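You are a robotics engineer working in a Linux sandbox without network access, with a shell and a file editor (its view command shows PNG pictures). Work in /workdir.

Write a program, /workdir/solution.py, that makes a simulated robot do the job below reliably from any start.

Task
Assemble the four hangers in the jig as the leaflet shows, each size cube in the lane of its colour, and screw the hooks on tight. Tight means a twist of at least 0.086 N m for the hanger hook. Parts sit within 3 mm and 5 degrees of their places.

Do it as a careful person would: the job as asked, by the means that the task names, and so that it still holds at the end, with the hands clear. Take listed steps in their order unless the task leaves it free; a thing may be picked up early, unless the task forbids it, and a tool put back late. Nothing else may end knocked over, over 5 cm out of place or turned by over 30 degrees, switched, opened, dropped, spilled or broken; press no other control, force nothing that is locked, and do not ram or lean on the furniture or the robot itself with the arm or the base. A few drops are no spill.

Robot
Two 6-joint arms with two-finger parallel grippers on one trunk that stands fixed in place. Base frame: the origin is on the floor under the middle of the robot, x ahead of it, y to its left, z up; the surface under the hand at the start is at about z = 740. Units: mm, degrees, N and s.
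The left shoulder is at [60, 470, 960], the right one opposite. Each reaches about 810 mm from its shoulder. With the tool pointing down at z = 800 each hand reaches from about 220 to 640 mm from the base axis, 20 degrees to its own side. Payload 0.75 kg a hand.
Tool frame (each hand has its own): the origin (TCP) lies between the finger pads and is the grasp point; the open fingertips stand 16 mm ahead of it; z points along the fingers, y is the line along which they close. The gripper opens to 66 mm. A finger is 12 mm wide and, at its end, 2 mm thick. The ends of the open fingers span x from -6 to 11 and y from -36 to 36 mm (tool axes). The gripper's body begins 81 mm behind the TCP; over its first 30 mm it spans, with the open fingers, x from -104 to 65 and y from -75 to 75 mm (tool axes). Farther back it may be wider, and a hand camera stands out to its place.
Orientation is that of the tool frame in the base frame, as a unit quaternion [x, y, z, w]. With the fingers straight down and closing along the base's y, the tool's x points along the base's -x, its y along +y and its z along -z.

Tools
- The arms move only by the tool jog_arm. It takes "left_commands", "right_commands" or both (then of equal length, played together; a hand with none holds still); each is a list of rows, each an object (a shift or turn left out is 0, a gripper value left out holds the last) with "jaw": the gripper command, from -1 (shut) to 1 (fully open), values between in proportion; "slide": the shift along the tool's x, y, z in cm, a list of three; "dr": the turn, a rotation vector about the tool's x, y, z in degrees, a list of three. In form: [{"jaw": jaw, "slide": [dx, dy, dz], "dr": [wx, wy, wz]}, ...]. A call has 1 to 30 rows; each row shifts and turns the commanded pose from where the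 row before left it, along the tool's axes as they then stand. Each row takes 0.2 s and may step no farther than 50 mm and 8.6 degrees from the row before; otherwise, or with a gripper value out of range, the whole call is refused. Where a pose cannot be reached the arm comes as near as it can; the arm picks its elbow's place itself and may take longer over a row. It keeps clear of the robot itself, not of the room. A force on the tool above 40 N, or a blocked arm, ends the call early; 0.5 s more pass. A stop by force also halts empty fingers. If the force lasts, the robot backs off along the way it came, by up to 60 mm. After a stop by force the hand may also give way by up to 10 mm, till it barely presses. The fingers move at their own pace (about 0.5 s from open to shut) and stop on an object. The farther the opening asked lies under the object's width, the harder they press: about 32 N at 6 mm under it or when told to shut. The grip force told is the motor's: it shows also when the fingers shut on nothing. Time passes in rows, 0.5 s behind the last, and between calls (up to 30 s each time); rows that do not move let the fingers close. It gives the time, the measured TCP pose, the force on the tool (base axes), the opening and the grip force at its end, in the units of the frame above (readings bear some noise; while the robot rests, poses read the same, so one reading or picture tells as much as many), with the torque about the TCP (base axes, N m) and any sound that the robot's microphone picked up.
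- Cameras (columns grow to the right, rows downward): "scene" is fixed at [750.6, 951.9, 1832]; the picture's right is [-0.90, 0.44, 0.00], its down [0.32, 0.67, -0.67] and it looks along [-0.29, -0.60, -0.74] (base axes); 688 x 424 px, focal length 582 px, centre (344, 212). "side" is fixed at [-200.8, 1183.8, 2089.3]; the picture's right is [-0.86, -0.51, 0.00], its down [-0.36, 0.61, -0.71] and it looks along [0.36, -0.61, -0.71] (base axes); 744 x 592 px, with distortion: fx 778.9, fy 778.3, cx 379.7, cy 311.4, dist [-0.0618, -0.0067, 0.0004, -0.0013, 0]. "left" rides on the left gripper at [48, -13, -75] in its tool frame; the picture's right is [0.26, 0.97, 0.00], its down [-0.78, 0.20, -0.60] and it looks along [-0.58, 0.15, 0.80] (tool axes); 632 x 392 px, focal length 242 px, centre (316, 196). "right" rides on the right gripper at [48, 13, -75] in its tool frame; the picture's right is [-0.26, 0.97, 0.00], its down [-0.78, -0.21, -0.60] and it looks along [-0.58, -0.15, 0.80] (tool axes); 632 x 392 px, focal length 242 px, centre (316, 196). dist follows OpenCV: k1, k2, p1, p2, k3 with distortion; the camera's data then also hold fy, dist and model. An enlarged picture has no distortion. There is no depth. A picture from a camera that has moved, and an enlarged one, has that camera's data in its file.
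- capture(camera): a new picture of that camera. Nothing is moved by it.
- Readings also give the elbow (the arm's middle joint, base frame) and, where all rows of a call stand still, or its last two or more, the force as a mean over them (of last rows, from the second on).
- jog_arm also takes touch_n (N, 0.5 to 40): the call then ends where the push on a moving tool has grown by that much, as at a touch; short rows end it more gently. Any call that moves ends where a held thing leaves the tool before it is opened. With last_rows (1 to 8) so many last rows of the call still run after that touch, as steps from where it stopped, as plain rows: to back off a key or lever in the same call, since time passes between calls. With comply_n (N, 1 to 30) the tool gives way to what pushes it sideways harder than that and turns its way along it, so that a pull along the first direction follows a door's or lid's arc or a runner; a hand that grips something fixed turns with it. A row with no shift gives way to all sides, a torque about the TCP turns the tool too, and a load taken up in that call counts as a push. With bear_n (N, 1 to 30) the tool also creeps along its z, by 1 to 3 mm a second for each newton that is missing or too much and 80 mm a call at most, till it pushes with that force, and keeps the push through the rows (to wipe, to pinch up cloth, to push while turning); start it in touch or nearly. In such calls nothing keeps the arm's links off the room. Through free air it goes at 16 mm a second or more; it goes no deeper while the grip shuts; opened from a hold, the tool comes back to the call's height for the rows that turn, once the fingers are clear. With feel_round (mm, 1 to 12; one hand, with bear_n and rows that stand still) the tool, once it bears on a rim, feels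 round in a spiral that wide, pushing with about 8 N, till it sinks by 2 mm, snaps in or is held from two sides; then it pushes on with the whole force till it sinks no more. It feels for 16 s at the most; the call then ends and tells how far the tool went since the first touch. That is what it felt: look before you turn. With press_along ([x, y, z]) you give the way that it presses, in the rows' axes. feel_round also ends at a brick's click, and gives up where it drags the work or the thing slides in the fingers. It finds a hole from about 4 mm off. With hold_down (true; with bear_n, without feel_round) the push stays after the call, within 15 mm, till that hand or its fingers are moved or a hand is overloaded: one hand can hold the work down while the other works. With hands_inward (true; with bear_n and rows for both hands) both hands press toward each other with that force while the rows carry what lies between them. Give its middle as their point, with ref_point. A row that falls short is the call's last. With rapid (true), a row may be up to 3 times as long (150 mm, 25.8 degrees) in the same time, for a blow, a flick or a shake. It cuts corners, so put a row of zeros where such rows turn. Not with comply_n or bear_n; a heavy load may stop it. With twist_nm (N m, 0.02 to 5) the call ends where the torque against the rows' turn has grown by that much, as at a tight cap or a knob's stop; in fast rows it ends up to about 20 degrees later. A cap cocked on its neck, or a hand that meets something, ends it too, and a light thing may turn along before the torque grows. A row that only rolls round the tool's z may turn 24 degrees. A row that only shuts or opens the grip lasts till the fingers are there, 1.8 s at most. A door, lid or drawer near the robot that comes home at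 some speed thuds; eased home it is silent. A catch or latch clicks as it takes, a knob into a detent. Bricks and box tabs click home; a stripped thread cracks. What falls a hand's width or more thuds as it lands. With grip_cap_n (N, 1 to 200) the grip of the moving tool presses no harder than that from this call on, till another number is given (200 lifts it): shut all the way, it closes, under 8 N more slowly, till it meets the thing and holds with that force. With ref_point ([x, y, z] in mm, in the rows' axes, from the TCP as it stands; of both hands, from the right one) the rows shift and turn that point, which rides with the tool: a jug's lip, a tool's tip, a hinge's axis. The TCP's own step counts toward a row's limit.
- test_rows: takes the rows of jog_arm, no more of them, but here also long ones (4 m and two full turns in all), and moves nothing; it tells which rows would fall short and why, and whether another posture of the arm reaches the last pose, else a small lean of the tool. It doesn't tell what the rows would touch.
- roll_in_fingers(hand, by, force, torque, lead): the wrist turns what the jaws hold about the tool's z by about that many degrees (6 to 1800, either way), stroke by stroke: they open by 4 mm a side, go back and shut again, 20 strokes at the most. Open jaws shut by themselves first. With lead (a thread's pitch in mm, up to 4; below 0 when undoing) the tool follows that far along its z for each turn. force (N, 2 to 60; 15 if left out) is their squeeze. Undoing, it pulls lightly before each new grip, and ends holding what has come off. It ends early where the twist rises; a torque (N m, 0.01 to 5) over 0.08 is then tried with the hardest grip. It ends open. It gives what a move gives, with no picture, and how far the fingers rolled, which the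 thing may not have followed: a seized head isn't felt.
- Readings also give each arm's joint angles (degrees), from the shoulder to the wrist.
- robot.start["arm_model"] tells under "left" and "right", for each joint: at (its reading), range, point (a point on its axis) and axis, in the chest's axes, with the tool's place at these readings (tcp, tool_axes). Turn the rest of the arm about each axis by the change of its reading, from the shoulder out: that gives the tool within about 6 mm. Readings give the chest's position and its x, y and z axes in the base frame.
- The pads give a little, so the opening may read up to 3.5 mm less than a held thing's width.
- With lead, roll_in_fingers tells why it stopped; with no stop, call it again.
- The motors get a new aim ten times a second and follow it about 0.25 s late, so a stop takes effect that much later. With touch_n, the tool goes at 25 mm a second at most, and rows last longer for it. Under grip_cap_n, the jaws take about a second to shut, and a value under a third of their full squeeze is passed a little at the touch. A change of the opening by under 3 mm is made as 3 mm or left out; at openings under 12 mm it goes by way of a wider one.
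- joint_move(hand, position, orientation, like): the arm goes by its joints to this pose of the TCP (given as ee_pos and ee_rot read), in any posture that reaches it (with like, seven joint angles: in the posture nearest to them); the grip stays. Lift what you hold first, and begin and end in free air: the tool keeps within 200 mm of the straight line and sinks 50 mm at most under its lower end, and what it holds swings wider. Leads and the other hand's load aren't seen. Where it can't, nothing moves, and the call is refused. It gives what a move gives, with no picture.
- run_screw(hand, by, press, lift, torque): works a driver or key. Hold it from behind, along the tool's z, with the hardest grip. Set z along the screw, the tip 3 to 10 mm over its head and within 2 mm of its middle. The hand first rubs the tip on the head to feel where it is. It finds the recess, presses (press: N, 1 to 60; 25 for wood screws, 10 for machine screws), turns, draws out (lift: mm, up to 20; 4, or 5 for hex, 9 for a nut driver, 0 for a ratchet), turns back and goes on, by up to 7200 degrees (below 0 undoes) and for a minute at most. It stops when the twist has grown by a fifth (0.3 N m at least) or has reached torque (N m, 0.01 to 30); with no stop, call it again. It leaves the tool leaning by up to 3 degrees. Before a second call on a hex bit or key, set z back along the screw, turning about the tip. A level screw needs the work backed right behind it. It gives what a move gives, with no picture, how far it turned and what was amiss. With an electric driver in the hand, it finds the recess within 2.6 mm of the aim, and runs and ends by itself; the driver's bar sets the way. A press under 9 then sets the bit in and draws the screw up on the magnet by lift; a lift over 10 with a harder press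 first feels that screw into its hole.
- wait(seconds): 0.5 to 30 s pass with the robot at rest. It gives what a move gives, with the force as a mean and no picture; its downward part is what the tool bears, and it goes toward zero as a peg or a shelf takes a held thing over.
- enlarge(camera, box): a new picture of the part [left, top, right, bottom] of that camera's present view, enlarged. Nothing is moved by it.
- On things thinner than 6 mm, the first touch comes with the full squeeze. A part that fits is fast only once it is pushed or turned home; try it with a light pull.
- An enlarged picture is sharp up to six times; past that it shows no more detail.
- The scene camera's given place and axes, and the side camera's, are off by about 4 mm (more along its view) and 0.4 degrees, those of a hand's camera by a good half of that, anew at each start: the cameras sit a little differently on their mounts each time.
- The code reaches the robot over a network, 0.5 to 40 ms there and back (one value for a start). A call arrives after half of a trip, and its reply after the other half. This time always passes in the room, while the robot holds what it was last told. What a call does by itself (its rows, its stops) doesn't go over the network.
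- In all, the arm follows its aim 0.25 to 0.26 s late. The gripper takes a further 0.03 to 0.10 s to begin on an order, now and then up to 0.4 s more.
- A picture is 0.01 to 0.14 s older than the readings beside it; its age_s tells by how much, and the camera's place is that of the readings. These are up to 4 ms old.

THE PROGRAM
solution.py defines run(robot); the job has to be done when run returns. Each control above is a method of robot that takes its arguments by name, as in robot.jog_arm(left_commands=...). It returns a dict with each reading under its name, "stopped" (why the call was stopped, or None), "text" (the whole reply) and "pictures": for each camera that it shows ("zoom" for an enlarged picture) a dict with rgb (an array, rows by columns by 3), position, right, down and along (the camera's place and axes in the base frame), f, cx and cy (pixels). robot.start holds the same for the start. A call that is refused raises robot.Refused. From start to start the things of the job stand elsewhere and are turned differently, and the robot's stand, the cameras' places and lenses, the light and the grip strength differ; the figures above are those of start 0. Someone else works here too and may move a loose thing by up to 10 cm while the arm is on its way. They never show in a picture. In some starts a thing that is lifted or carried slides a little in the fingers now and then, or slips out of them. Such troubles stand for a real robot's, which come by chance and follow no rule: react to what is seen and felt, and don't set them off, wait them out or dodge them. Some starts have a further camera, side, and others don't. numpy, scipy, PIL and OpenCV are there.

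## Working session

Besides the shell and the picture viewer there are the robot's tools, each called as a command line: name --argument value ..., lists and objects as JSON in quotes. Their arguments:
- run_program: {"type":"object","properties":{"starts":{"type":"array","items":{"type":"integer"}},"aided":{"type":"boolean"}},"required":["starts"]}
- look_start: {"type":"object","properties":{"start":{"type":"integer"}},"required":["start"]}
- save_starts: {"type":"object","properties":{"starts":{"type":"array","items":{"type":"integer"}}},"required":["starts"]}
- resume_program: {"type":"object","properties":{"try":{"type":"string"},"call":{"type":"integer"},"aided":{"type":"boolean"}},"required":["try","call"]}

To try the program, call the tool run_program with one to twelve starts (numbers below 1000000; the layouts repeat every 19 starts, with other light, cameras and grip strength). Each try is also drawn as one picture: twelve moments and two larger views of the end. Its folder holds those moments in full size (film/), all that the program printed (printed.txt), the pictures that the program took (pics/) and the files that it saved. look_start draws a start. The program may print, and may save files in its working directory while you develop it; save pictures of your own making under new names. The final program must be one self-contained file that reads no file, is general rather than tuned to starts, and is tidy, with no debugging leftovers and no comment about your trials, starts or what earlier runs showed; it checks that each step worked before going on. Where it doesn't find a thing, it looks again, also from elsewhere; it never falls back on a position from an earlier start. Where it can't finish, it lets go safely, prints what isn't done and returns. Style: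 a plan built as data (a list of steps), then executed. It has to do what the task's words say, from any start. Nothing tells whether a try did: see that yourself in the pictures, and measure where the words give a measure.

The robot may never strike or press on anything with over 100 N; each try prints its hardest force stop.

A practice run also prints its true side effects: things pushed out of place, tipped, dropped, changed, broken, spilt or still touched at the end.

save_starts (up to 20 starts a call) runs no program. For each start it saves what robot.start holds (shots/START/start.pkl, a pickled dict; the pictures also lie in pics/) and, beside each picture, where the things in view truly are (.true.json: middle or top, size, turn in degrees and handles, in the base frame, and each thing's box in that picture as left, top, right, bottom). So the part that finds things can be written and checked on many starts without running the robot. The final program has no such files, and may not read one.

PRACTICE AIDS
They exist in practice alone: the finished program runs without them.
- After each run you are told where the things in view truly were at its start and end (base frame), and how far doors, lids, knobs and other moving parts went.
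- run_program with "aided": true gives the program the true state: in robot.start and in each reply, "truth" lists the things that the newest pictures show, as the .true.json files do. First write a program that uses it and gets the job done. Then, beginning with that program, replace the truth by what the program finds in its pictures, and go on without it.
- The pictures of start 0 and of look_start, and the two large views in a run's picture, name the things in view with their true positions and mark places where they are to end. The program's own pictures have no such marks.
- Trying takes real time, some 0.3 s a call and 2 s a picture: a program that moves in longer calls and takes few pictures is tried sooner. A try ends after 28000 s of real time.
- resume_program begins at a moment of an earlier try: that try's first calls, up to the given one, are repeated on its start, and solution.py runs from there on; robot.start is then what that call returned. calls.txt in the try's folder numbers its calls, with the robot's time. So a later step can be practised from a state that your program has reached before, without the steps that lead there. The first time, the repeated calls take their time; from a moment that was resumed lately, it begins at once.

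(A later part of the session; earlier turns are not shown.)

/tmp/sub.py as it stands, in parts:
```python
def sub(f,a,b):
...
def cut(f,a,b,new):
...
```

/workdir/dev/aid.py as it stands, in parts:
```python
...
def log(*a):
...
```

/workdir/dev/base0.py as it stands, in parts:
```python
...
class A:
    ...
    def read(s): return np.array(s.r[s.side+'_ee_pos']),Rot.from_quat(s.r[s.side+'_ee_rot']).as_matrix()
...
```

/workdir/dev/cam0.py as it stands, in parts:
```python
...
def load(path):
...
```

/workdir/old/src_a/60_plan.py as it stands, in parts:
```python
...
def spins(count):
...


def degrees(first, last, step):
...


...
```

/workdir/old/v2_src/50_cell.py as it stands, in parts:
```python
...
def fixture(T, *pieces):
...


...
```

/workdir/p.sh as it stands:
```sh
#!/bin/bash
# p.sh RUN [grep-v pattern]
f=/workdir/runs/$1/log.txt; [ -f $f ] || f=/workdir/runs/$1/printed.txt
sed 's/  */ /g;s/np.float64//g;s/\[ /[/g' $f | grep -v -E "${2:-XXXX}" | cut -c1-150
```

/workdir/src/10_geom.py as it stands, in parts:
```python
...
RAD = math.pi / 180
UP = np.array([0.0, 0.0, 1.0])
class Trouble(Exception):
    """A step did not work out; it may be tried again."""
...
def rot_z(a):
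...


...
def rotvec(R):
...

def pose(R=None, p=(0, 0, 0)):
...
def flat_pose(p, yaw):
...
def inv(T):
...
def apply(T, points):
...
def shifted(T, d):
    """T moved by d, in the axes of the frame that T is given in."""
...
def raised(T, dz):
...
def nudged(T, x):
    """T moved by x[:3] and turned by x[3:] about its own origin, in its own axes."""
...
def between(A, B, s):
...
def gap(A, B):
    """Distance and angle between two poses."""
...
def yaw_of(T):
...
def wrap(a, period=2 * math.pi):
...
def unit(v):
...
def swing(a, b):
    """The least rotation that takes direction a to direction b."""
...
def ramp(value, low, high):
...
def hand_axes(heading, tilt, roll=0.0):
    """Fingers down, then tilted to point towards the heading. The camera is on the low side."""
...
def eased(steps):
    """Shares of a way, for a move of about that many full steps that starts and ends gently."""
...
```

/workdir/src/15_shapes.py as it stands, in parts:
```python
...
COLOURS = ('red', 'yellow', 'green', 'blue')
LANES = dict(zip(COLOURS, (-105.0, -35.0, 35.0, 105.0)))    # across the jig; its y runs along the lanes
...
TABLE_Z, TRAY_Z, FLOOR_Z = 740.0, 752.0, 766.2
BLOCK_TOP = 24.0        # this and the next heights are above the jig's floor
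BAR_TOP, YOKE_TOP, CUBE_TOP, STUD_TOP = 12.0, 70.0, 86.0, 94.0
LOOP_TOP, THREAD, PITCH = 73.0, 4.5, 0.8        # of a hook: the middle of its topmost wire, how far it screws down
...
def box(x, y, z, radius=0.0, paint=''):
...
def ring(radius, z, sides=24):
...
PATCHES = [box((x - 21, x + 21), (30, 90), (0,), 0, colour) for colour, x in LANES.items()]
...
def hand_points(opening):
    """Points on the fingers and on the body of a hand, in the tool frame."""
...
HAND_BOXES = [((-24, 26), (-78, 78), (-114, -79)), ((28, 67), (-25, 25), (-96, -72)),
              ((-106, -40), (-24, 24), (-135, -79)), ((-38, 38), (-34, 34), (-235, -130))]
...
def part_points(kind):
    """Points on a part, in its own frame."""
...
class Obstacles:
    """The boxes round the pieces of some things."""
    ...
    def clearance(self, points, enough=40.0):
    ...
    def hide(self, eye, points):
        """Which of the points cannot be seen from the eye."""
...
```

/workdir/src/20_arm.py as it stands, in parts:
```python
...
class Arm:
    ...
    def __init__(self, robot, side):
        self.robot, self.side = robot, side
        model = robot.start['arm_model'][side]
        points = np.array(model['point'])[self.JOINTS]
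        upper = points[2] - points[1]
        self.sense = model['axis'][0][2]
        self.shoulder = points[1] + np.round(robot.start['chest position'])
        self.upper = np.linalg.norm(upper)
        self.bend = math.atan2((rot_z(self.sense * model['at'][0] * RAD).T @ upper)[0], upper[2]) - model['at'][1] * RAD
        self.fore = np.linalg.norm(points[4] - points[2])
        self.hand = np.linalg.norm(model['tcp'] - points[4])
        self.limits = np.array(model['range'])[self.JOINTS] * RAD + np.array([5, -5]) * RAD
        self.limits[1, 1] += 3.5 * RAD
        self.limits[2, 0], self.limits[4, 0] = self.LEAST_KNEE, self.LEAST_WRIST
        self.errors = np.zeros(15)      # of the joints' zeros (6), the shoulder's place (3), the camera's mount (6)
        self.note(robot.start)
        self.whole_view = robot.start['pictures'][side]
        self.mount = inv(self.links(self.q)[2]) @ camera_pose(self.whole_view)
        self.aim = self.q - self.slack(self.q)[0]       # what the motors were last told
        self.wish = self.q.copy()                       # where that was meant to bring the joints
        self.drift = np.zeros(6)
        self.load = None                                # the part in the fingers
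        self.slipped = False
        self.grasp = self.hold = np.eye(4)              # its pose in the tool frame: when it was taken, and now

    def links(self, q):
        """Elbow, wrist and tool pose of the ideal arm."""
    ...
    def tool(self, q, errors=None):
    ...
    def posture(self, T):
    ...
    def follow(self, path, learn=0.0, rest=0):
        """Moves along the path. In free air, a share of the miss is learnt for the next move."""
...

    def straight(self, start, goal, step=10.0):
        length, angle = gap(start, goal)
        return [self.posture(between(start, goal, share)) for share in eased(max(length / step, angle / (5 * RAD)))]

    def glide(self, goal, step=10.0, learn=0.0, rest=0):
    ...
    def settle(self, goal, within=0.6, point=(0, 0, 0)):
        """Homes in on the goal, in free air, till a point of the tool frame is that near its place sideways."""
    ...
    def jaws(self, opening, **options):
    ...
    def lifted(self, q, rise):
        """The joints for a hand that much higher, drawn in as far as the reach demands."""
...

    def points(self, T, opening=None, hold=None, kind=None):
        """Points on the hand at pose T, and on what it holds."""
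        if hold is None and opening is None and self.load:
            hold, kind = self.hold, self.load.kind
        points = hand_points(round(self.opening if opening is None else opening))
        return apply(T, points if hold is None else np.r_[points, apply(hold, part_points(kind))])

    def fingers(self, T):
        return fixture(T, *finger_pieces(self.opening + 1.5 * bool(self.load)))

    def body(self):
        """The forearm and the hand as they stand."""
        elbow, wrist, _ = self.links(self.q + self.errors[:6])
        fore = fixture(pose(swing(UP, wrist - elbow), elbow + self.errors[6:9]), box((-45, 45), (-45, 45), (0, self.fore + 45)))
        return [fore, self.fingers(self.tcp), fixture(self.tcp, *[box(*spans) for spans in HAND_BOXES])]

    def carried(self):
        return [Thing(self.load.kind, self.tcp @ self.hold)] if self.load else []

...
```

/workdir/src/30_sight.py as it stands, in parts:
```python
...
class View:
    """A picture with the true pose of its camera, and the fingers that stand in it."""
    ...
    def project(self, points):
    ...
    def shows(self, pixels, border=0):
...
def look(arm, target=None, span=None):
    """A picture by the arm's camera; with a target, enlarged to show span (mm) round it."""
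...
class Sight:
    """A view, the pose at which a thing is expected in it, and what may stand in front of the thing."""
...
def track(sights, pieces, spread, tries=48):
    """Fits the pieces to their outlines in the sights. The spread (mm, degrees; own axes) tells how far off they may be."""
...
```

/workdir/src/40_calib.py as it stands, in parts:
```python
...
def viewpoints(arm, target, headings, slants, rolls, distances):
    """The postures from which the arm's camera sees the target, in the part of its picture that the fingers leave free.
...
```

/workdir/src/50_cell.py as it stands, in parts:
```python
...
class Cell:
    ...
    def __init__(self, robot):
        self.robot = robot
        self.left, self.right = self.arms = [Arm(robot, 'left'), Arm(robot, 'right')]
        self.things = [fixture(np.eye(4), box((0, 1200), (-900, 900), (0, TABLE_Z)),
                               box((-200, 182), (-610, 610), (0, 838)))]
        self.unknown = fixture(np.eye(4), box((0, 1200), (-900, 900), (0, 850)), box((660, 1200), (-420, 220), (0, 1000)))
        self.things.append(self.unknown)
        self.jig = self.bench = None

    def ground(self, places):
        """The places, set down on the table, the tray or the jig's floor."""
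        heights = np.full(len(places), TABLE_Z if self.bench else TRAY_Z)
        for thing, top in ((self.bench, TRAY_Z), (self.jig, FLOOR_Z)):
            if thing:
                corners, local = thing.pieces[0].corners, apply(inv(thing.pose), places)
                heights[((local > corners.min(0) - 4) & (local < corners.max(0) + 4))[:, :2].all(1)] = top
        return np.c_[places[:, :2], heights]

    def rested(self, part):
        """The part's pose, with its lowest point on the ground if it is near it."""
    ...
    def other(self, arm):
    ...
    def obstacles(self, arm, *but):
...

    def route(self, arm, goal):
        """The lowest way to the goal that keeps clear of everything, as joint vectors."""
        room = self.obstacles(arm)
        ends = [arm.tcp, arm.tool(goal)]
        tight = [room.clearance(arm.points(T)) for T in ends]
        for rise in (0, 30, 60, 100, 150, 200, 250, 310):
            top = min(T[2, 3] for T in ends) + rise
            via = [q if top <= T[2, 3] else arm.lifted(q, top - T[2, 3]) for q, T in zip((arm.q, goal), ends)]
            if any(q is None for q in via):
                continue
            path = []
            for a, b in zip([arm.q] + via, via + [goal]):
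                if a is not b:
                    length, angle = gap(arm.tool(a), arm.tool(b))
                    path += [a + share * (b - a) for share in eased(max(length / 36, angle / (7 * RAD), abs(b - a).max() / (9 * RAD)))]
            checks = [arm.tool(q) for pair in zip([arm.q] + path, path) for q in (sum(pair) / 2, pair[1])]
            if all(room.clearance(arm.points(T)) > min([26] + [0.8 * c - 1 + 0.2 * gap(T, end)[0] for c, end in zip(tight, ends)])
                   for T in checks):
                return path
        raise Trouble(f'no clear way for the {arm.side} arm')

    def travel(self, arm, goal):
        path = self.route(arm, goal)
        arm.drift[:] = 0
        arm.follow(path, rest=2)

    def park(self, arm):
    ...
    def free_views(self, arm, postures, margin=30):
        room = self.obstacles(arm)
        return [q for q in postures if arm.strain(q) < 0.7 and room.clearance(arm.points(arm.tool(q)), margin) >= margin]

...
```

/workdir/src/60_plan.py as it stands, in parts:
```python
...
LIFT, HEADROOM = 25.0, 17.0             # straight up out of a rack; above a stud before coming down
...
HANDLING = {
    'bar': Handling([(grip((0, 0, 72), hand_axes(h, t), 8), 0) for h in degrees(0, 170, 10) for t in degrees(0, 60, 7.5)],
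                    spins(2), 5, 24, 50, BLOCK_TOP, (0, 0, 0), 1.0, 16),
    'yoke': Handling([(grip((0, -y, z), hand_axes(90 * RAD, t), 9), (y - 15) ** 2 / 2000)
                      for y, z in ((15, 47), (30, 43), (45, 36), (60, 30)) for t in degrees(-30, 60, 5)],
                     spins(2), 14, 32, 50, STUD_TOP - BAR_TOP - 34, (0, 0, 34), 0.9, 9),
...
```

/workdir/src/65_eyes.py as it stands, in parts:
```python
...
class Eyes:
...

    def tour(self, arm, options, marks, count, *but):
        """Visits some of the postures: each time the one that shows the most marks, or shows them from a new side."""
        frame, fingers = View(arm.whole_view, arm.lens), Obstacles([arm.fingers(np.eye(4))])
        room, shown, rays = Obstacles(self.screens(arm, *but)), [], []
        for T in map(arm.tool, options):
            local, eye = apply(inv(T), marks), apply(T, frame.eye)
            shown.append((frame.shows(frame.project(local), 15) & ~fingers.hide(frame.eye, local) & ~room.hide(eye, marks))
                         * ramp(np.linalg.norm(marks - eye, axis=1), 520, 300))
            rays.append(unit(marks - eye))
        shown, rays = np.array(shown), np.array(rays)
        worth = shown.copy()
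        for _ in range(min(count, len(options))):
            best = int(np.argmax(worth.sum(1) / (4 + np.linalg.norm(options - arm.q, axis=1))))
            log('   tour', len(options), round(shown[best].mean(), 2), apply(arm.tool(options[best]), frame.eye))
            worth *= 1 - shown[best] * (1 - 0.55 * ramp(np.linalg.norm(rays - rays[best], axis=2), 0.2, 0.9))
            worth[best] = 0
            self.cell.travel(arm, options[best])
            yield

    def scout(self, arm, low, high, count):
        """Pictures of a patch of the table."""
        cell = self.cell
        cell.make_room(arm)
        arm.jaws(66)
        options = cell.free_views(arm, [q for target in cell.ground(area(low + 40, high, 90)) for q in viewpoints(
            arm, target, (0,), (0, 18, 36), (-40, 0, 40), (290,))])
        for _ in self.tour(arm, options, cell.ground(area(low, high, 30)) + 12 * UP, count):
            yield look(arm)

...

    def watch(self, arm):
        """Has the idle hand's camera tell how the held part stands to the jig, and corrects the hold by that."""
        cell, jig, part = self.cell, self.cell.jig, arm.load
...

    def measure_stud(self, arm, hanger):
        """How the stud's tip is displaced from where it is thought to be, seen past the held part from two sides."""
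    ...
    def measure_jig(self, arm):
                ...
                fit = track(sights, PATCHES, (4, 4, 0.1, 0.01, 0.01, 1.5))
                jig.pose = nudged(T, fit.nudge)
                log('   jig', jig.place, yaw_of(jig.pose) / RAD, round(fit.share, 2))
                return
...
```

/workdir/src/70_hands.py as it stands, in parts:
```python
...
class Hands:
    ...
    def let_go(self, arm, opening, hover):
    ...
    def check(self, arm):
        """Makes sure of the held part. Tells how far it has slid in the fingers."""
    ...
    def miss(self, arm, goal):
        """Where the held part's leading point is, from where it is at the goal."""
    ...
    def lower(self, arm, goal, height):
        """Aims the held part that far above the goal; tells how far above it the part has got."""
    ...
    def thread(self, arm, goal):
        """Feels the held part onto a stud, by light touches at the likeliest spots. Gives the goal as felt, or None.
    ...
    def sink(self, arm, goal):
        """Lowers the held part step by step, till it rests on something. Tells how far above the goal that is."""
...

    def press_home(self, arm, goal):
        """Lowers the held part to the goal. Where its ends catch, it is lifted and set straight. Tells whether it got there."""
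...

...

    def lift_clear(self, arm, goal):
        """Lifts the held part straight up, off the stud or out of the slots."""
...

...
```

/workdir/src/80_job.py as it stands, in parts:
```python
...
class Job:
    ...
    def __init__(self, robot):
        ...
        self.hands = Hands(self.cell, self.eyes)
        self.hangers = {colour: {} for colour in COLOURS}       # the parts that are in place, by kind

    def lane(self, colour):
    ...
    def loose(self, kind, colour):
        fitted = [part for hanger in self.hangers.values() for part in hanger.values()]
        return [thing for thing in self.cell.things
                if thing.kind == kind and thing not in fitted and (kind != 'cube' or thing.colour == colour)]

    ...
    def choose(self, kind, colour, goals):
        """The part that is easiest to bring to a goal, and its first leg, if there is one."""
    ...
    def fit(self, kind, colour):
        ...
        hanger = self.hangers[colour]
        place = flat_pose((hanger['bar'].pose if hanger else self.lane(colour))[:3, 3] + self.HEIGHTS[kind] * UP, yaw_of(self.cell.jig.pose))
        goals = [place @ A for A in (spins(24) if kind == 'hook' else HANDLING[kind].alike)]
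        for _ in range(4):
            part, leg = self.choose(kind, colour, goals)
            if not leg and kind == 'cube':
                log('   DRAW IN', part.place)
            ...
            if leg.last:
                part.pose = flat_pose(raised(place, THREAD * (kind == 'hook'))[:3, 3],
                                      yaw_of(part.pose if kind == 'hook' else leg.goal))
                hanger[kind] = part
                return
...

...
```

View /tmp/s.png

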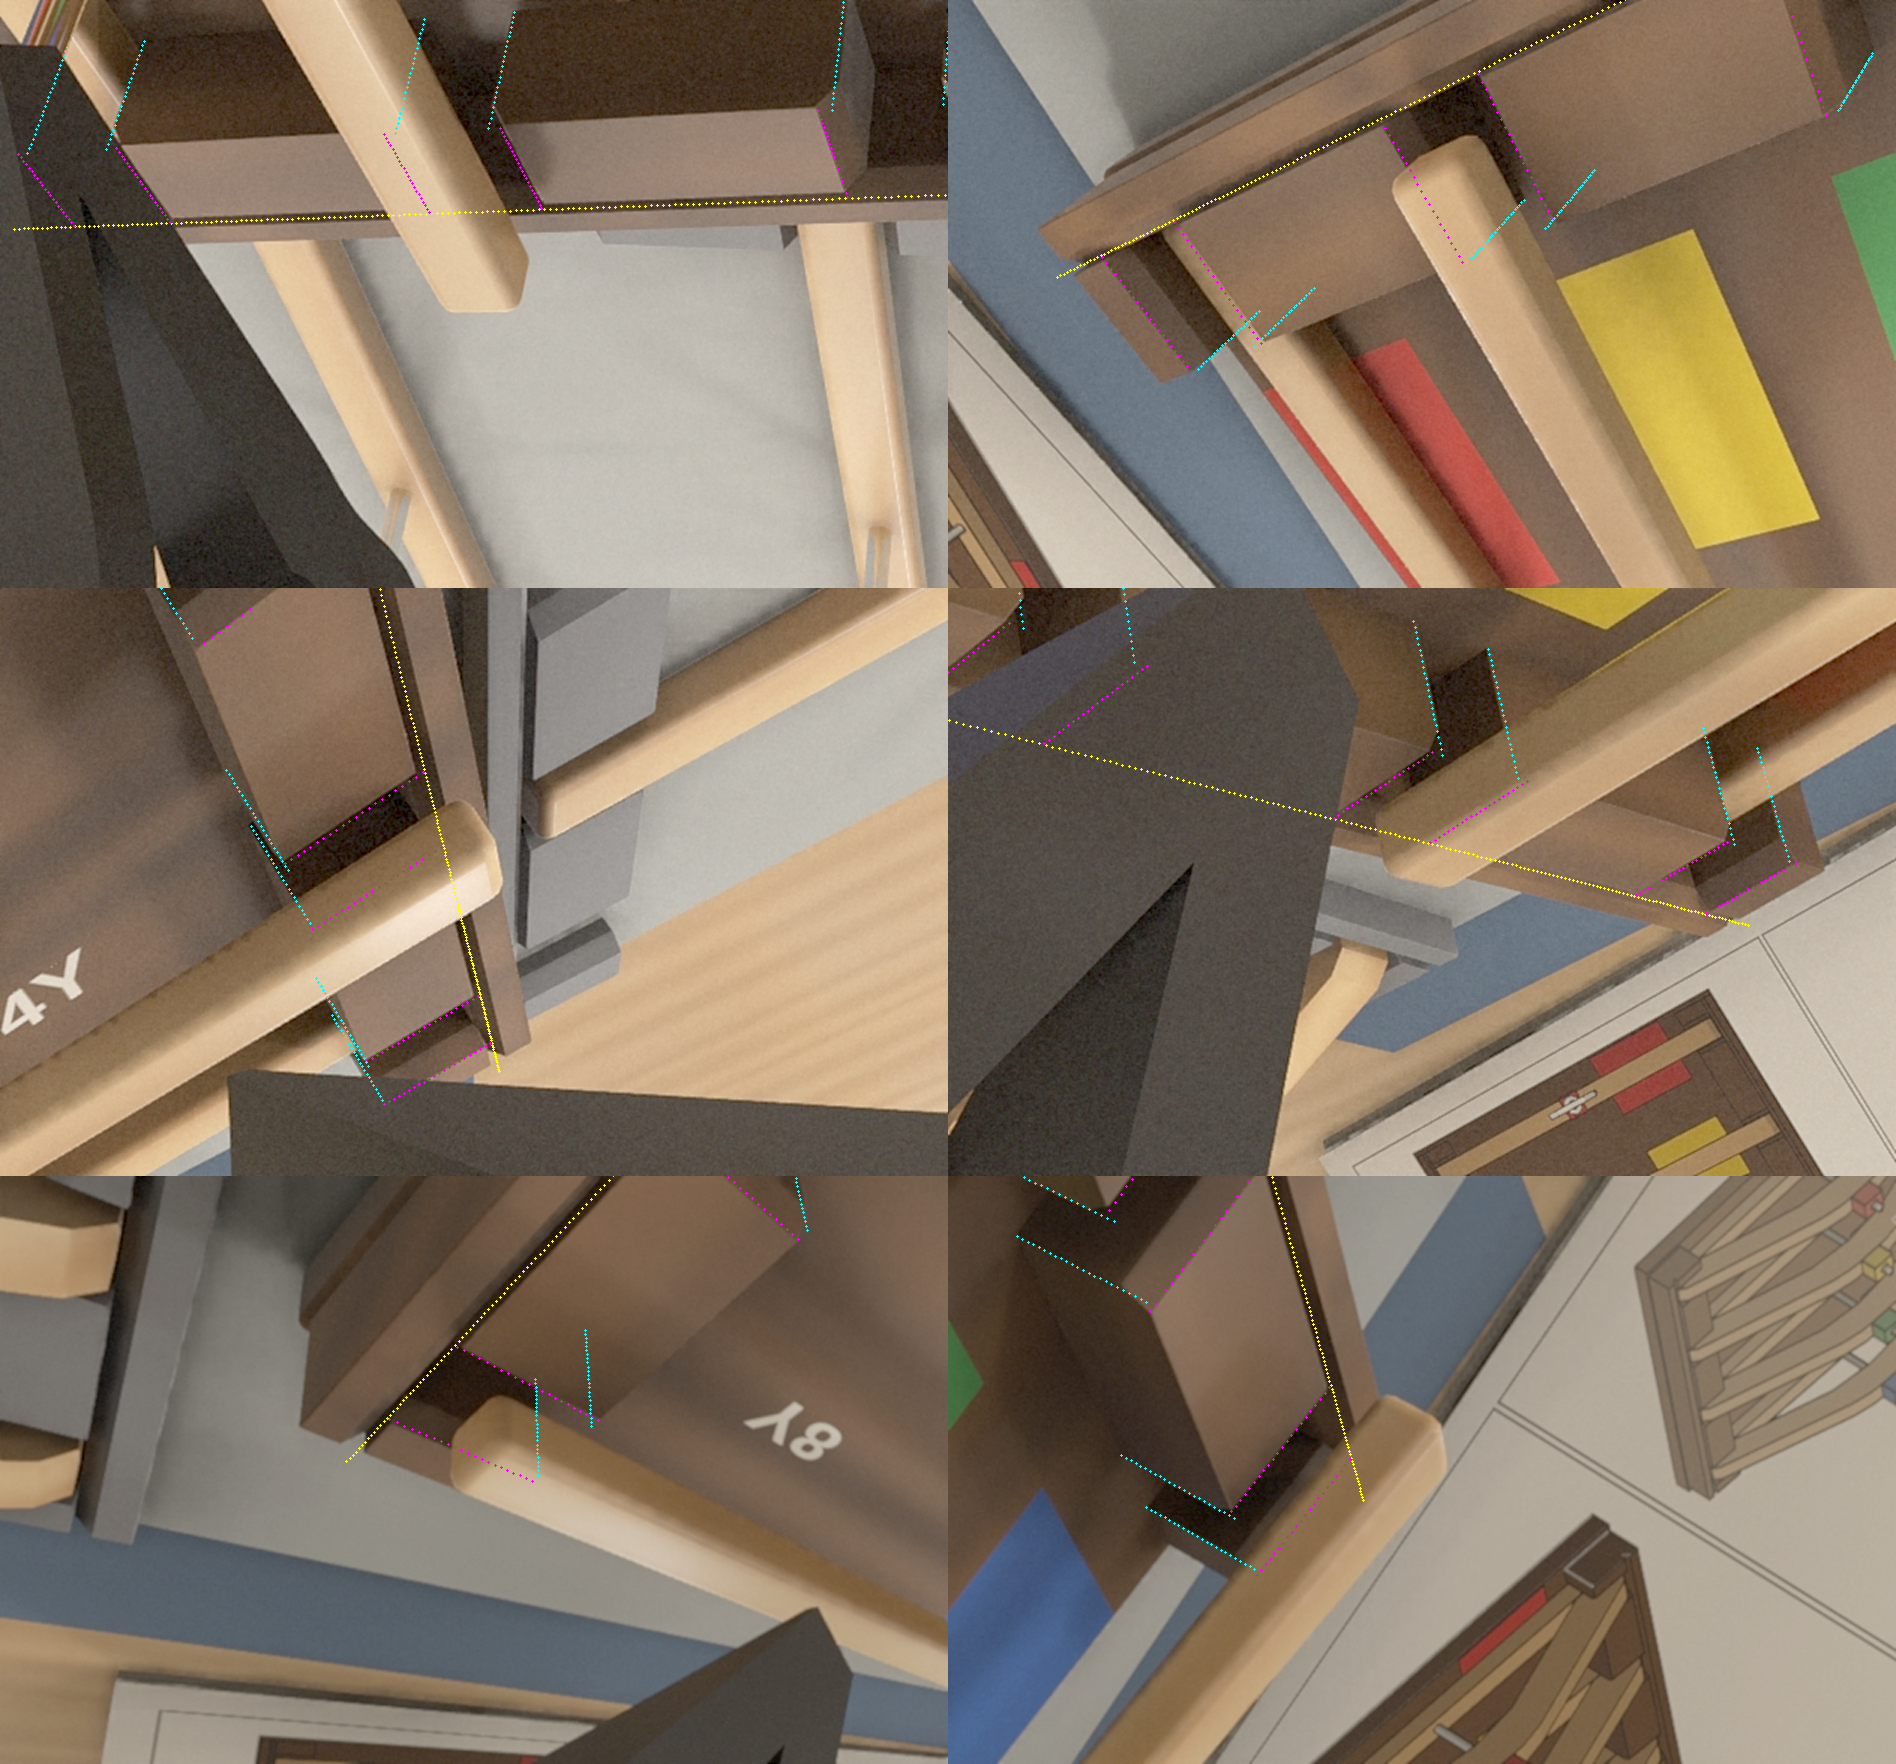

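```bash
cd /workdir; cat > /tmp/e3.py <<'EOF'
exec(open('/tmp/sub.py').read())
# arm
cut('src/20_arm.py','    def points(self','    def fingers(','''    def points(self, T, opening=None):
        """Points on the hand at pose T: as it is, with what it holds; or else empty and that far open."""
        points = hand_points(round(self.opening if opening is None else opening))
        if opening is None and self.load:
            points = np.r_[points, apply(self.hold, part_points(self.load.kind))]
        return apply(T, points)

    def forearm(self, q):
        """A frame at the elbow, with its z towards the wrist."""
        elbow, wrist, _ = self.links(q + self.errors[:6])
        return pose(swing(UP, wrist - elbow), elbow + self.errors[6:9])

    def bulk(self, q):
        """Points on the forearm, the hand and what it holds."""
        return np.r_[apply(self.forearm(q), self.fore_points), self.points(self.tool(q))]

''')
cut('src/20_arm.py','    def body(self','    def carried(','''    def body(self):
        """The forearm and the hand as they stand."""
        return [fixture(self.forearm(self.q), box((-42, 42), (-42, 42), (0, self.fore + 40))), self.fingers(self.tcp),
                fixture(self.tcp, *[box(*spans) for spans in HAND_BOXES])]

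''')
sub('src/20_arm.py','''        self.hand = np.linalg.norm''','''        self.fore_points = np.concatenate([ring(42, z, 8) for z in np.linspace(0, self.fore + 30, 12)])
        self.hand = np.linalg.norm''')
# cell
sub('src/50_cell.py','''        self.jig = self.bench = None
''','''        self.jig = self.bench = None
        self.hangers = {colour: {} for colour in COLOURS}       # the parts that are in place, by kind

    def mounted(self):
        return [part for hanger in self.hangers.values() for part in hanger.values()]

    def move_jig(self, T):
        """Takes note that the jig, and what it holds, is at another place."""
        shift = flat_pose((*T[:2, 3], FLOOR_Z), yaw_of(T)) @ inv(self.jig.pose)
        for thing in [self.jig] + self.mounted():
            thing.pose = shift @ thing.pose
''')
cut('src/50_cell.py','    def route(','    def travel(','''    def detours(self, arm, goal):
        """Lists of postures on the way to the goal: ever higher arches, then ever wider swerves."""
        ends = [(q, arm.tool(q)[2, 3]) for q in (arm.q, goal)]
        for rise in (0, 30, 60, 100, 150, 200, 250, 310):
            top = min(z for _, z in ends) + rise
            via = [arm.lifted(q, top - z) for q, z in ends if top > z]
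            if all(q is not None for q in via):
                yield via
        random = np.random.default_rng(0)
        for spread in np.linspace(8, 30, 150) * RAD:
            swerve, rise = random.normal(size=6) * spread, random.uniform(20, 120)
            first, last = (arm.lifted(q, rise) for q, _ in ends)
            if first is not None and last is not None:
                yield [first, np.clip((first + last) / 2 + swerve, *arm.limits.T), last]

    def route(self, arm, goal):
        """The most direct way to the goal that keeps clear of everything, as joint vectors."""
        room = self.obstacles(arm)
        ends = [(arm.tool(q), room.clearance(arm.bulk(q))) for q in (arm.q, goal)]

        def clear(q):
            margin = min([26] + [0.8 * tight - 1 + 0.2 * gap(arm.tool(q), T)[0] for T, tight in ends])
            return room.clearance(arm.bulk(q), 27) > margin

        for via in self.detours(arm, goal):
            path = []
            for a, b in zip([arm.q] + via, via + [goal]):
                length, angle = gap(arm.tool(a), arm.tool(b))
                path += [a + share * (b - a) for share in eased(max(length / 36, angle / (7 * RAD), abs(b - a).max() / (9 * RAD)))]
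            if all(map(clear, via + path + [(a + b) / 2 for a, b in zip([arm.q] + path, path)])):
                return path
        raise Trouble(f'no clear way for the {arm.side} arm')

''')
sub('src/50_cell.py','room.clearance(arm.points(arm.tool(q)), margin) >= margin]','room.clearance(arm.bulk(q), margin) >= margin]')
sub('src/80_job.py','''        self.hangers = {colour: {} for colour in COLOURS}       # the parts that are in place, by kind
''','')
sub('src/80_job.py','''        fitted = [part for hanger in self.hangers.values() for part in hanger.values()]
''','')
sub('src/80_job.py','thing not in fitted','thing not in self.cell.mounted()')
s=open('/workdir/src/80_job.py').read().replace('self.hangers','self.cell.hangers');open('/workdir/src/80_job.py','w').write(s)
sub('src/60_plan.py',"hand_axes(h, t), 8), 0) for h in degrees(0, 170, 10)","hand_axes(h, t), 8), 0.6 * math.sin(h) ** 2)\n                     for h in degrees(0, 170, 10)")
# eyes
cut('src/65_eyes.py','    def tour(','    def scout(','''    def tour(self, arm, options, marks, count, but=None, axis=np.zeros(3)):
        """Visits some of the postures: each time the one that shows the most marks, or shows them from a new side.

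        With an axis, only the sides round that axis count."""
        frame, fingers = View(arm.whole_view, arm.lens), Obstacles([arm.fingers(np.eye(4))])
        room, shown, rays = Obstacles(self.screens(arm, *[but] * bool(but))), [], []
        for T in map(arm.tool, options):
            local, eye = apply(inv(T), marks), apply(T, frame.eye)
            shown.append((frame.shows(frame.project(local), 15) & ~fingers.hide(frame.eye, local) & ~room.hide(eye, marks))
                         * ramp(np.linalg.norm(marks - eye, axis=1), 520, 300))
            rays.append(unit((marks - eye) @ (np.eye(3) - np.outer(axis, axis))))
        worth = np.array(shown)
        while count and worth.sum() > 0:
            best = int(np.argmax(worth.sum(1) / (5 + np.linalg.norm(options - arm.q, axis=1))))
            worth[best] = 0
            try:
                path = self.cell.route(arm, options[best])
            except Trouble:
                continue
            log('   tour', len(options), round(shown[best].mean(), 2), apply(arm.tool(options[best]), frame.eye))
            worth *= 1 - shown[best] * (1 - 0.55 * ramp(np.linalg.norm(rays - rays[best], axis=2), 0.2, 0.9))
            count -= 1
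            arm.travel(path)
            yield

''')
sub('src/50_cell.py','''        path = self.route(arm, goal)
        arm.drift[:] = 0
        arm.follow(path, rest=2)
''','''        arm.travel(self.route(arm, goal))
''')
sub('src/20_arm.py','''    def straight(self''','''    def travel(self, path):
        self.drift[:] = 0
        self.follow(path, rest=2)

    def straight(self''')
cut('src/65_eyes.py','    def watch(','    def measure_stud(','''    def sight_jig(self, arm, view):
        """Where the view shows the jig, if that is near its known place; else None."""
        jig = self.cell.jig
        T = jig.pose
        for kinds, spread in (((Sight,), (5, 5, 3, 0.2, 0.2, 1.5)), ((Sight, LabelSight), (1.5, 1.5, 1.5, 0.2, 0.2, 0.5))):
            screens = self.screens(arm, jig) + [fixture(T, *jig.pieces[1:])]
            fit = track([kind(view, T, screens) for kind in kinds], PATCHES, spread)
            T = nudged(T, fit.nudge)
        log('   jig seen', (inv(jig.pose) @ T)[:3, 3], rotvec((inv(jig.pose) @ T)[:3, :3]) / RAD, round(fit.share, 2), fit.sought)
        return T if fit.share > 0.6 and fit.agreeing > 40 else None

    def watch(self, arm):
        """Has the idle hand's camera tell how the held bar or yoke stands to the jig, and corrects the hold by that."""
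        cell, jig, part = self.cell, self.cell.jig, arm.load
        idle, T = cell.other(arm), arm.tcp @ arm.hold
        ends = apply(T, [(0, y, 8) for y in (-122, 122)])
        marks = np.r_[np.tile(ends, (4, 1)), apply(T, [(0, 0, 20), (0, 0, 40)]),
                      apply(jig.pose, [(x + 15, y, 2) for x in LANES.values() for y in (-60, 35, 85)])]
        idle.jaws(66)
        options = cell.free_views(idle, viewpoints(idle, (T[:3, 3] + jig.place) / 2, range(-60, 76, 15), (30, 42, 54),
                                                   (-50, -20, 20, 50), (230, 280, 330)), 45)
        stands = []
        for _ in self.tour(idle, options, marks, 4, part, T[:3, 1]):
            whole = look(idle)
            seen = self.sight_jig(idle, whole)
            if seen is not None:
                screens = self.screens(idle, part)
                middle = fixture(T, box((-15, 15), (-100, 100), (-8, 20)))
                stands.append((seen, [(whole, screens)] + [(look(idle, end, 80), screens + [middle])
                                                           for end in ends if whole.shows(whole.project(end), 10)]))
            if len(stands) == 2:
                break
        else:
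            raise Trouble('the jig is not to be seen')
        cell.move_jig(between(stands[0][0], stands[1][0], 0.5))
        fit = track([Sight(view, seen @ inv(jig.pose) @ T, screens) for seen, views in stands for view, screens in views],
                    part.pieces, (3, 3, 3, 1.5, 1.5, 1.5), 96)
        log('   watch', fit.nudge[:3], fit.nudge[3:] / RAD, round(fit.share, 2), fit.sought)
        if fit.share < 0.45:
            raise Trouble(f'the {part.kind} is not to be seen over the jig')
        arm.hold = nudged(arm.hold, fit.nudge)

''')
sub('src/65_eyes.py','''                jig.pose = nudged(T, fit.nudge)
''','''                cell.move_jig(nudged(T, fit.nudge))
''')
cut('src/70_hands.py','    def press_home(','    def lift_clear(','''    def seated(self, arm, goal):
        """Lowers the held part, and tells whether it comes to rest at the goal."""
        height = self.sink(arm, goal)
        if height > 2.6:
            self.check(arm)
            height = self.miss(arm, goal)[2]
            log('   SHORT', self.miss(arm, goal))
        return -(2.5 if arm.load.kind == 'hook' else 7) < height < 2.6

    def slot_in(self, arm, goal):
        """Lowers a bar or a yoke into the jig's slots, while the other hand watches. Tells whether it got to the goal."""
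        jig, kind = self.cell.jig, arm.load.kind
        place, rim = inv(jig.pose) @ goal, BLOCK_TOP - BAR_TOP * (kind == 'yoke')

        def watched():
            self.eyes.watch(arm)
            target = jig.pose @ place
            return shifted(target, self.miss(arm, target) * (1, 1, 0) * (kind == 'yoke'))

        for _ in range(3):
            self.check(arm)
            ends = apply(inv(goal) @ arm.tcp @ arm.hold, [(0, -125, 0), (0, 125, 0)])
            arm.glide(raised(arm.tcp, rim + 12 - ends[:, 2].min()), rest=2)
            goal = watched()
            arm.settle(raised(goal, rim + 7) @ inv(arm.hold), 0.8, apply(arm.hold, HANDLING[kind].lead))
            self.lower(arm, goal, rim - 7)
            goal = watched()
            ends = apply(inv(goal) @ arm.tcp @ arm.hold, [(0, -125, 0), (0, 125, 0)])
            log('   half', ends[0], ends[1])
            if ends[:, 2].max() > rim - 2.5:
                log('   STUCK')
                place = place @ pose(p=(0, 1.2 * np.sign(ends[0, 2] - ends[1, 2]), 0))
            elif self.seated(arm, goal):
                return True
        return False

    def mount(self, arm, goal, hanger):
        """Sets the held part down at the goal: a bar in its slots, anything else on the stud of the hanger."""
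        part, how = arm.load, HANDLING[arm.load.kind]
        self.cell.travel(arm, arm.posture(raised(goal, how.entry + HEADROOM) @ inv(arm.hold)))
        for _ in range(3 if hanger else 1):
            if self.stud_on(arm, goal, hanger) if hanger else self.slot_in(arm, goal):
                part.pose = arm.tcp @ arm.hold
                self.let_go(arm, how.opening, how.hover)
                return
            self.lift_clear(arm, goal)
        raise Trouble(f'the {part.kind} does not go into its place')

    def stud_on(self, arm, goal, hanger):
        """Lowers the held part over the hanger's stud. Tells whether it got to the goal."""
        kind = arm.load.kind
        self.check(arm)
        goal = shifted(goal, self.eyes.measure_stud(arm, hanger))
        arm.glide(raised(goal, HANDLING[kind].entry + 8) @ inv(arm.hold), learn=0.5, rest=1)
        self.check(arm)
        goal = self.thread(arm, goal)
        return goal is not None and (self.seated(arm, goal) or kind == 'yoke' and self.slot_in(arm, goal))

''')
cut('src/80_job.py',"        place = flat_pose((hanger['bar']","        for _ in range(4):","""        place = pose(p=(LANES[colour], 0, self.HEIGHTS[kind]))
""")
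sub('src/80_job.py',"            part, leg = self.choose(kind, colour, goals)\n","""            goals = [self.cell.jig.pose @ place @ A for A in (spins(24) if kind == 'hook' else HANDLING[kind].alike)]
            part, leg = self.choose(kind, colour, goals)
""")
cut('src/80_job.py',"                part.pose = flat_pose(raised(place","                hanger[kind] = part","""                turn = yaw_of(inv(self.cell.jig.pose) @ part.pose)
                part.pose = self.cell.jig.pose @ raised(place, THREAD * (kind == 'hook')) @ pose(
                    rot_z(turn if kind == 'hook' else turn - wrap(turn, math.pi / 2)))
""")
EOF
python3 /tmp/e3.py; ./mk.sh full "" cube
```

```text
(no output)
```

run_program --starts '[6]' --aided true

```text
start 6: the program ran to its end; ended at 550 s after 419 calls; force stops 0; side effects: none; picture: runs/035_start6/film.png
truly, at the start (base frame, mm): hanger jig middle [515.0, 30.0, 771.0], turned -90.0 degrees; hanger bar middle [485.0, 333.0, 799.0], turned -90.0 degrees; hanger yoke middle [485.0, -273.0, 781.0], turned -90.0 degrees; red size cube middle [699.0, 358.0, 748.0], turned -51.0 degrees; hanger bar middle [540.0, 333.0, 799.0], turned -90.0 degrees; hanger yoke middle [540.0, -273.0, 781.0], turned -90.0 degrees; yellow size cube middle [361.0, 262.0, 760.0], turned 76.0 degrees; hanger bar middle [595.0, 333.0, 799.0], turned -90.0 degrees; hanger yoke middle [595.0, -273.0, 781.0], turned -90.0 degrees; green size cube middle [444.0, 405.0, 760.0], turned -109.0 degrees; hanger bar middle [650.0, 333.0, 799.0], turned -90.0 degrees; hanger yoke middle [650.0, -273.0, 781.0], turned -90.0 degrees; blue size cube middle [330.0, 400.0, 748.0], turned 116.0 degrees; hanger hook middle [405.0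, -175.0, 789.0], turned 0.0 degrees; hanger hook middle [405.0, -243.0, 789.0], turned 0.0 degrees; hanger hook middle [405.0, -311.0, 789.0], turned 0.0 degrees
truly, at the end (base frame, mm): hanger jig middle [491.0, 28.0, 771.0], turned -100.0 degrees; hanger bar middle [387.0, 47.0, 813.0], turned -100.0 degrees; hanger yoke middle [525.0, 22.0, 807.0], turned 80.0 degrees; red size cube middle [699.0, 358.0, 748.0], turned -51.0 degrees; hanger bar middle [456.0, 34.0, 813.0], turned -100.0 degrees; hanger yoke middle [457.0, 35.0, 807.0], turned 80.0 degrees; yellow size cube middle [361.0, 262.0, 760.0], turned 76.0 degrees; hanger bar middle [525.0, 22.0, 813.0], turned -100.0 degrees; hanger yoke middle [594.0, 10.0, 807.0], turned -100.0 degrees; green size cube middle [444.0, 405.0, 760.0], turned -109.0 degrees; hanger bar middle [594.0, 9.0, 813.0], turned -100.0 degrees; hanger yoke middle [388.0, 47.0, 807.0], turned -100.0 degrees; blue size cube middle [330.0, 400.0, 748.0], turned 116.0 degrees; hanger hook middle [405.0, -175.0, 789.0], turned 0.0 degrees; hanger hook middle [405.0, -243.0, 789.0], turned 0.0 degrees; hanger hook middle [405.0, -311.0, 789.0], turned 0.0 degrees
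```

```bash
cd /workdir; ./p.sh 035_start6 "spot|measure (bar|yoke)|tour|jig seen" | cut -c1-120
```

```text
 87 40 f32 misfits [1.5 0.8 0.9 0.8 1.1 1.2 1.7 1.3 1.2 0.6 1.2 1.1 0.9 1.3 1.1 1. ]
[calibrate call 40 t 87 cpu 5]
 120 66 f57 bench [568.65 329.03 0. ] -0.3807708479828208 missing []
[survey call 66 t 120 cpu 9]
 120 66 f57 jig costs [inf 4. inf 2.99 inf 2.86 inf 2.97 inf]
 129 71 f57 jig grip 29.8
 133 72 f57 jig drag [6.8 3.3 -1.5] [-0.13 0.21 0.55] ((10.474730218107323), (0.04853728731909165))
 142 78 f60 jig [489.66 25.03 766.2 ] -10.692290617494349 0.88
[jig call 78 t 142 cpu 10]
 142 78 f60 bar blue: left from [651.12 328.17 752.29] to [592.84 5.55 766.2 ] tilt 45 45 cost 2.27
 158 91 f66 hold bar [-1.23 0.69 -0.87] [0.47 0.35 -0.38] 0.75 0.74 420 3.7 
 164 94 f70 hold bar [-1.24 0.37 -0.84] [0.38 0.55 -0.37] 0.76 0.76 425 3.7 
 176 104 f75 watch [2.38 -1.39 -0.62] [-0. -0.85 0.38] 0.7 731
 190 118 f80 watch [0.76 -1.37 -3.83] [-0.51 -0.6 -0.07] 0.72 502
 190 118 f80 half [0.47 -126.54 12.79] [0.89 123.45 9.87]
 192 119 f80 down -0.7 [0.93 0.04 -0.58] [-0.5 0.9 2.5]
 193 120 f80 down -4.6 [1.4 -0.03 -1.73] [2.9 -2.5 -0.2]
[bar_blue call 125 t 197 cpu 14]
 197 125 f81 bar green: left from [596.18 328.87 752.11] to [524.24 19.21 766.2 ] tilt 30 30 cost 1.75
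 214 139 f87 hold bar [0.25 0.66 0.29] [-0.12 0.17 2.95] 0.8 0.8 528 3.5 
 221 142 f91 hold bar [0.01 0.68 0.63] [-0.12 0.4 3.06] 0.78 0.78 525 3.5 
 232 152 f96 watch [-1.44 0.53 0.83] [0.06 -1.35 0.09] 0.72 622
 244 166 f101 watch [-0.64 -0.31 -0.66] [-0.21 0.57 0.1 ] 0.76 527
 244 166 f101 half [-0.97 -124.3 16.67] [-0.64 125.7 16.03]
 246 167 f101 down 4.4 [-1.06 0.55 3.11] [1.1 -0.8 0.6]
 247 168 f101 down -3 [-0.73 0.62 -1.45] [0.4 0.1 3.3]
 248 169 f101 down -5.4 [-0.47 0.17 -1.55] [-1.4 1.9 4.3]
[bar_green call 174 t 252 cpu 19]
 252 174 f102 bar yellow: left from [541.37 329.18 752.08] to [455.47 32.52 766.2 ] tilt 15 15 cost 1.55
 269 188 f108 hold bar [-0.03 0.83 -0.34] [0.09 0.27 0.19] 0.79 0.79 661 3.5 
 275 191 f112 hold bar [-0.33 0.83 0.27] [0.22 -0.02 0.29] 0.77 0.77 646 3.5 
 288 201 f117 watch [-2.01 0.14 -0.45] [-0.26 -0.1 -0.17] 0.73 600
 300 215 f122 watch [0.57 -0.67 0.77] [-0.91 0.17 0.16] 0.75 518
 300 215 f122 half [0.83 -126.36 21.06] [0.73 123.61 17.31]
 302 216 f122 down 7.2 [2.56 0.26 8.75] [1.2 -0.5 0.6]
 303 217 f122 down -3 [2.09 0.27 -1.44] [-2. 3. 5.2]
 304 218 f122 down -5.4 [2.1 0.15 -1.52] [-1.1 0.6 6.4]
[bar_yellow call 223 t 308 cpu 25]
 308 223 f123 bar red: left from [485.92 329.9 752.19] to [386.99 45.34 766.2 ] tilt 0 0 cost 1.5
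 328 238 f129 hold bar [0.34 0.84 0.88] [0.09 0.41 -0.2 ] 0.8 0.78 716 3.5 
 335 241 f133 hold bar [0.06 0.54 1.97] [0.06 -0.03 -0.19] 0.81 0.81 716 3.5 
 349 251 f138 watch [-0.76 0.21 -0.49] [0.06 0.17 -0.17] 0.72 610
 362 265 f143 watch [-0.37 -0.12 0.22] [-0.25 -0.03 0.08] 0.72 479
 362 265 f143 half [-0.58 -125.36 17.62] [-0.5 124.63 16.44]
 364 266 f143 down 5.0 [-1.11 0.4 3.65] [0.5 -0.2 1.9]
 365 267 f143 down -3 [-0.79 0.2 -1.62] [0.4 0.6 6.7]
 366 268 f143 down -5.6 [0.24 -0.44 -1.57] [-1.4 2.9 7.8]
[bar_red call 273 t 370 cpu 30]
 370 273 f144 yoke blue: right from [592.24 -276.66 752.33] to [592.61 6.36 778.2 ] tilt 55 55 cost 2.73
 386 286 f150 hold yoke [0.49 0.4 0.11] [0.03 -0.45 -0.17] 0.55 0.55 359 12.9 
 392 289 f154 hold yoke [0.35 0.39 0.08] [0.03 -0.24 -0.16] 0.57 0.59 365 12.9 
 397 293 f154 pair 64 0.11 [51.26 16.12]
 397 293 f155 stud [-0.53 -0.61 -0.13] [-0.48 0.26 0. ] 0.71 323 2
 399 296 f159 hold yoke [0.31 0.33 0.07] [0.01 -0.19 -0.15] 0.58 0.47 365 12.9 
 403 299 f159 peck [0. 0.] [0.31 0.06 -5.83] [-1.7 -0.7 0.8]
 405 301 f159 down 14.4 [-1.47 -0.28 9.97] [-2.1 -0.9 0.7]
 406 302 f159 down -2.0 [-0.19 0.88 0.92] [0.3 -0.4 1.8]
[yoke_blue call 307 t 410 cpu 33]
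 410 307 f160 yoke green: right from [481.82 -275. 752.35] to [523.84 19.41 778.2 ] tilt 35 35 cost 1.75
 430 321 f166 hold yoke [0.33 0.3 0.14] [0.1 -0.52 -0.08] 0.76 0.76 338 12.9 
 443 325 f170 hold yoke [0.09 0.86 -2.95] [-0.2 -0.26 -0.15] 0.56 0.68 321 12.9 SLID
 447 329 f170 pair 102 0.14 [33.05 16.12]
 447 329 f171 stud [0.4 0.31 0.23] [-0.78 -0.28 0. ] 0.77 288 2
 449 332 f176 hold yoke [-0.02 1.48 -3.14] [-0.14 -0.08 -0.01] 0.68 0.68 330 12.9 SLID
 451 334 f176 peck [0. 0.] [-1.11 -0.87 -6.4 ] [1.4 1. 0.1]
 456 337 f176 down 5.0 [0.36 0.06 6.12] [-0.2 0.7 1.5]
 457 338 f176 down -3 [0.84 0.07 -0.35] [0.8 0.5 4. ]
[yoke_green call 343 t 461 cpu 37]
 461 343 f177 yoke yellow: right from [537.24 -276.14 752.37] to [455.07 32.47 778.2 ] tilt 20 20 cost 1.62
 480 359 f183 hold yoke [1.1 0.34 0.25] [0.17 -1.35 -0.06] 0.61 0.62 524 13.0 
 492 363 f187 hold yoke [0.56 0.2 0.27] [0.13 -0.75 0.1 ] 0.68 0.71 369 12.9 SLID
 496 367 f187 pair 60 0.14 [33.05 16.12]
 496 367 f188 stud [0.18 0.44 -1.69] [0.1 -0.39 -0. ] 0.78 243 2
 498 370 f192 hold yoke [0.61 0.49 0.11] [0.12 -0.73 0.11] 0.66 0.7 375 12.9 SLID
 502 373 f192 peck [0. 0.] [-0.51 -0.31 -7.04] [0.6 0.7 0.6]
 505 376 f192 down 4.6 [0.86 0.17 4.49] [-0.6 0.1 1.4]
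 506 377 f192 down -3 [0.93 0.31 0.92] [-1. -1.3 4.8]
[yoke_yellow call 382 t 510 cpu 40]
 510 382 f193 yoke red: right from [647.2 -276.67 752.34] to [386.3 45.52 778.2 ] tilt 30 30 cost 2.69
 524 397 f199 hold yoke [-0.28 0.25 0.25] [0.36 0.53 -0.14] 0.7 0.71 406 13.2 
 532 401 f203 hold yoke [-0.07 -0.3 0.39] [0.27 0.19 -0.13] 0.62 0.65 413 13.2 
 537 405 f203 pair 104 0.13 [35.83 18. ]
 537 405 f204 stud [-0.18 -0.58 -0.73] [-1.23 0.09 0. ] 0.78 281 2
 539 408 f208 hold yoke [-0.09 -0.16 0.28] [0.19 0.21 -0.1 ] 0.51 0.55 408 13.2 
 541 410 f208 peck [0. 0.] [0.14 -0.75 -7.1 ] [-0.1 0.8 1.7]
 545 413 f208 down 4.6 [0.88 -0.14 4.77] [0. 0.9 1. ]
 546 414 f208 down -3 [0.72 0.57 -0.23] [0. -0.7 2.5]
[yoke_red call 419 t 550 cpu 43]
```

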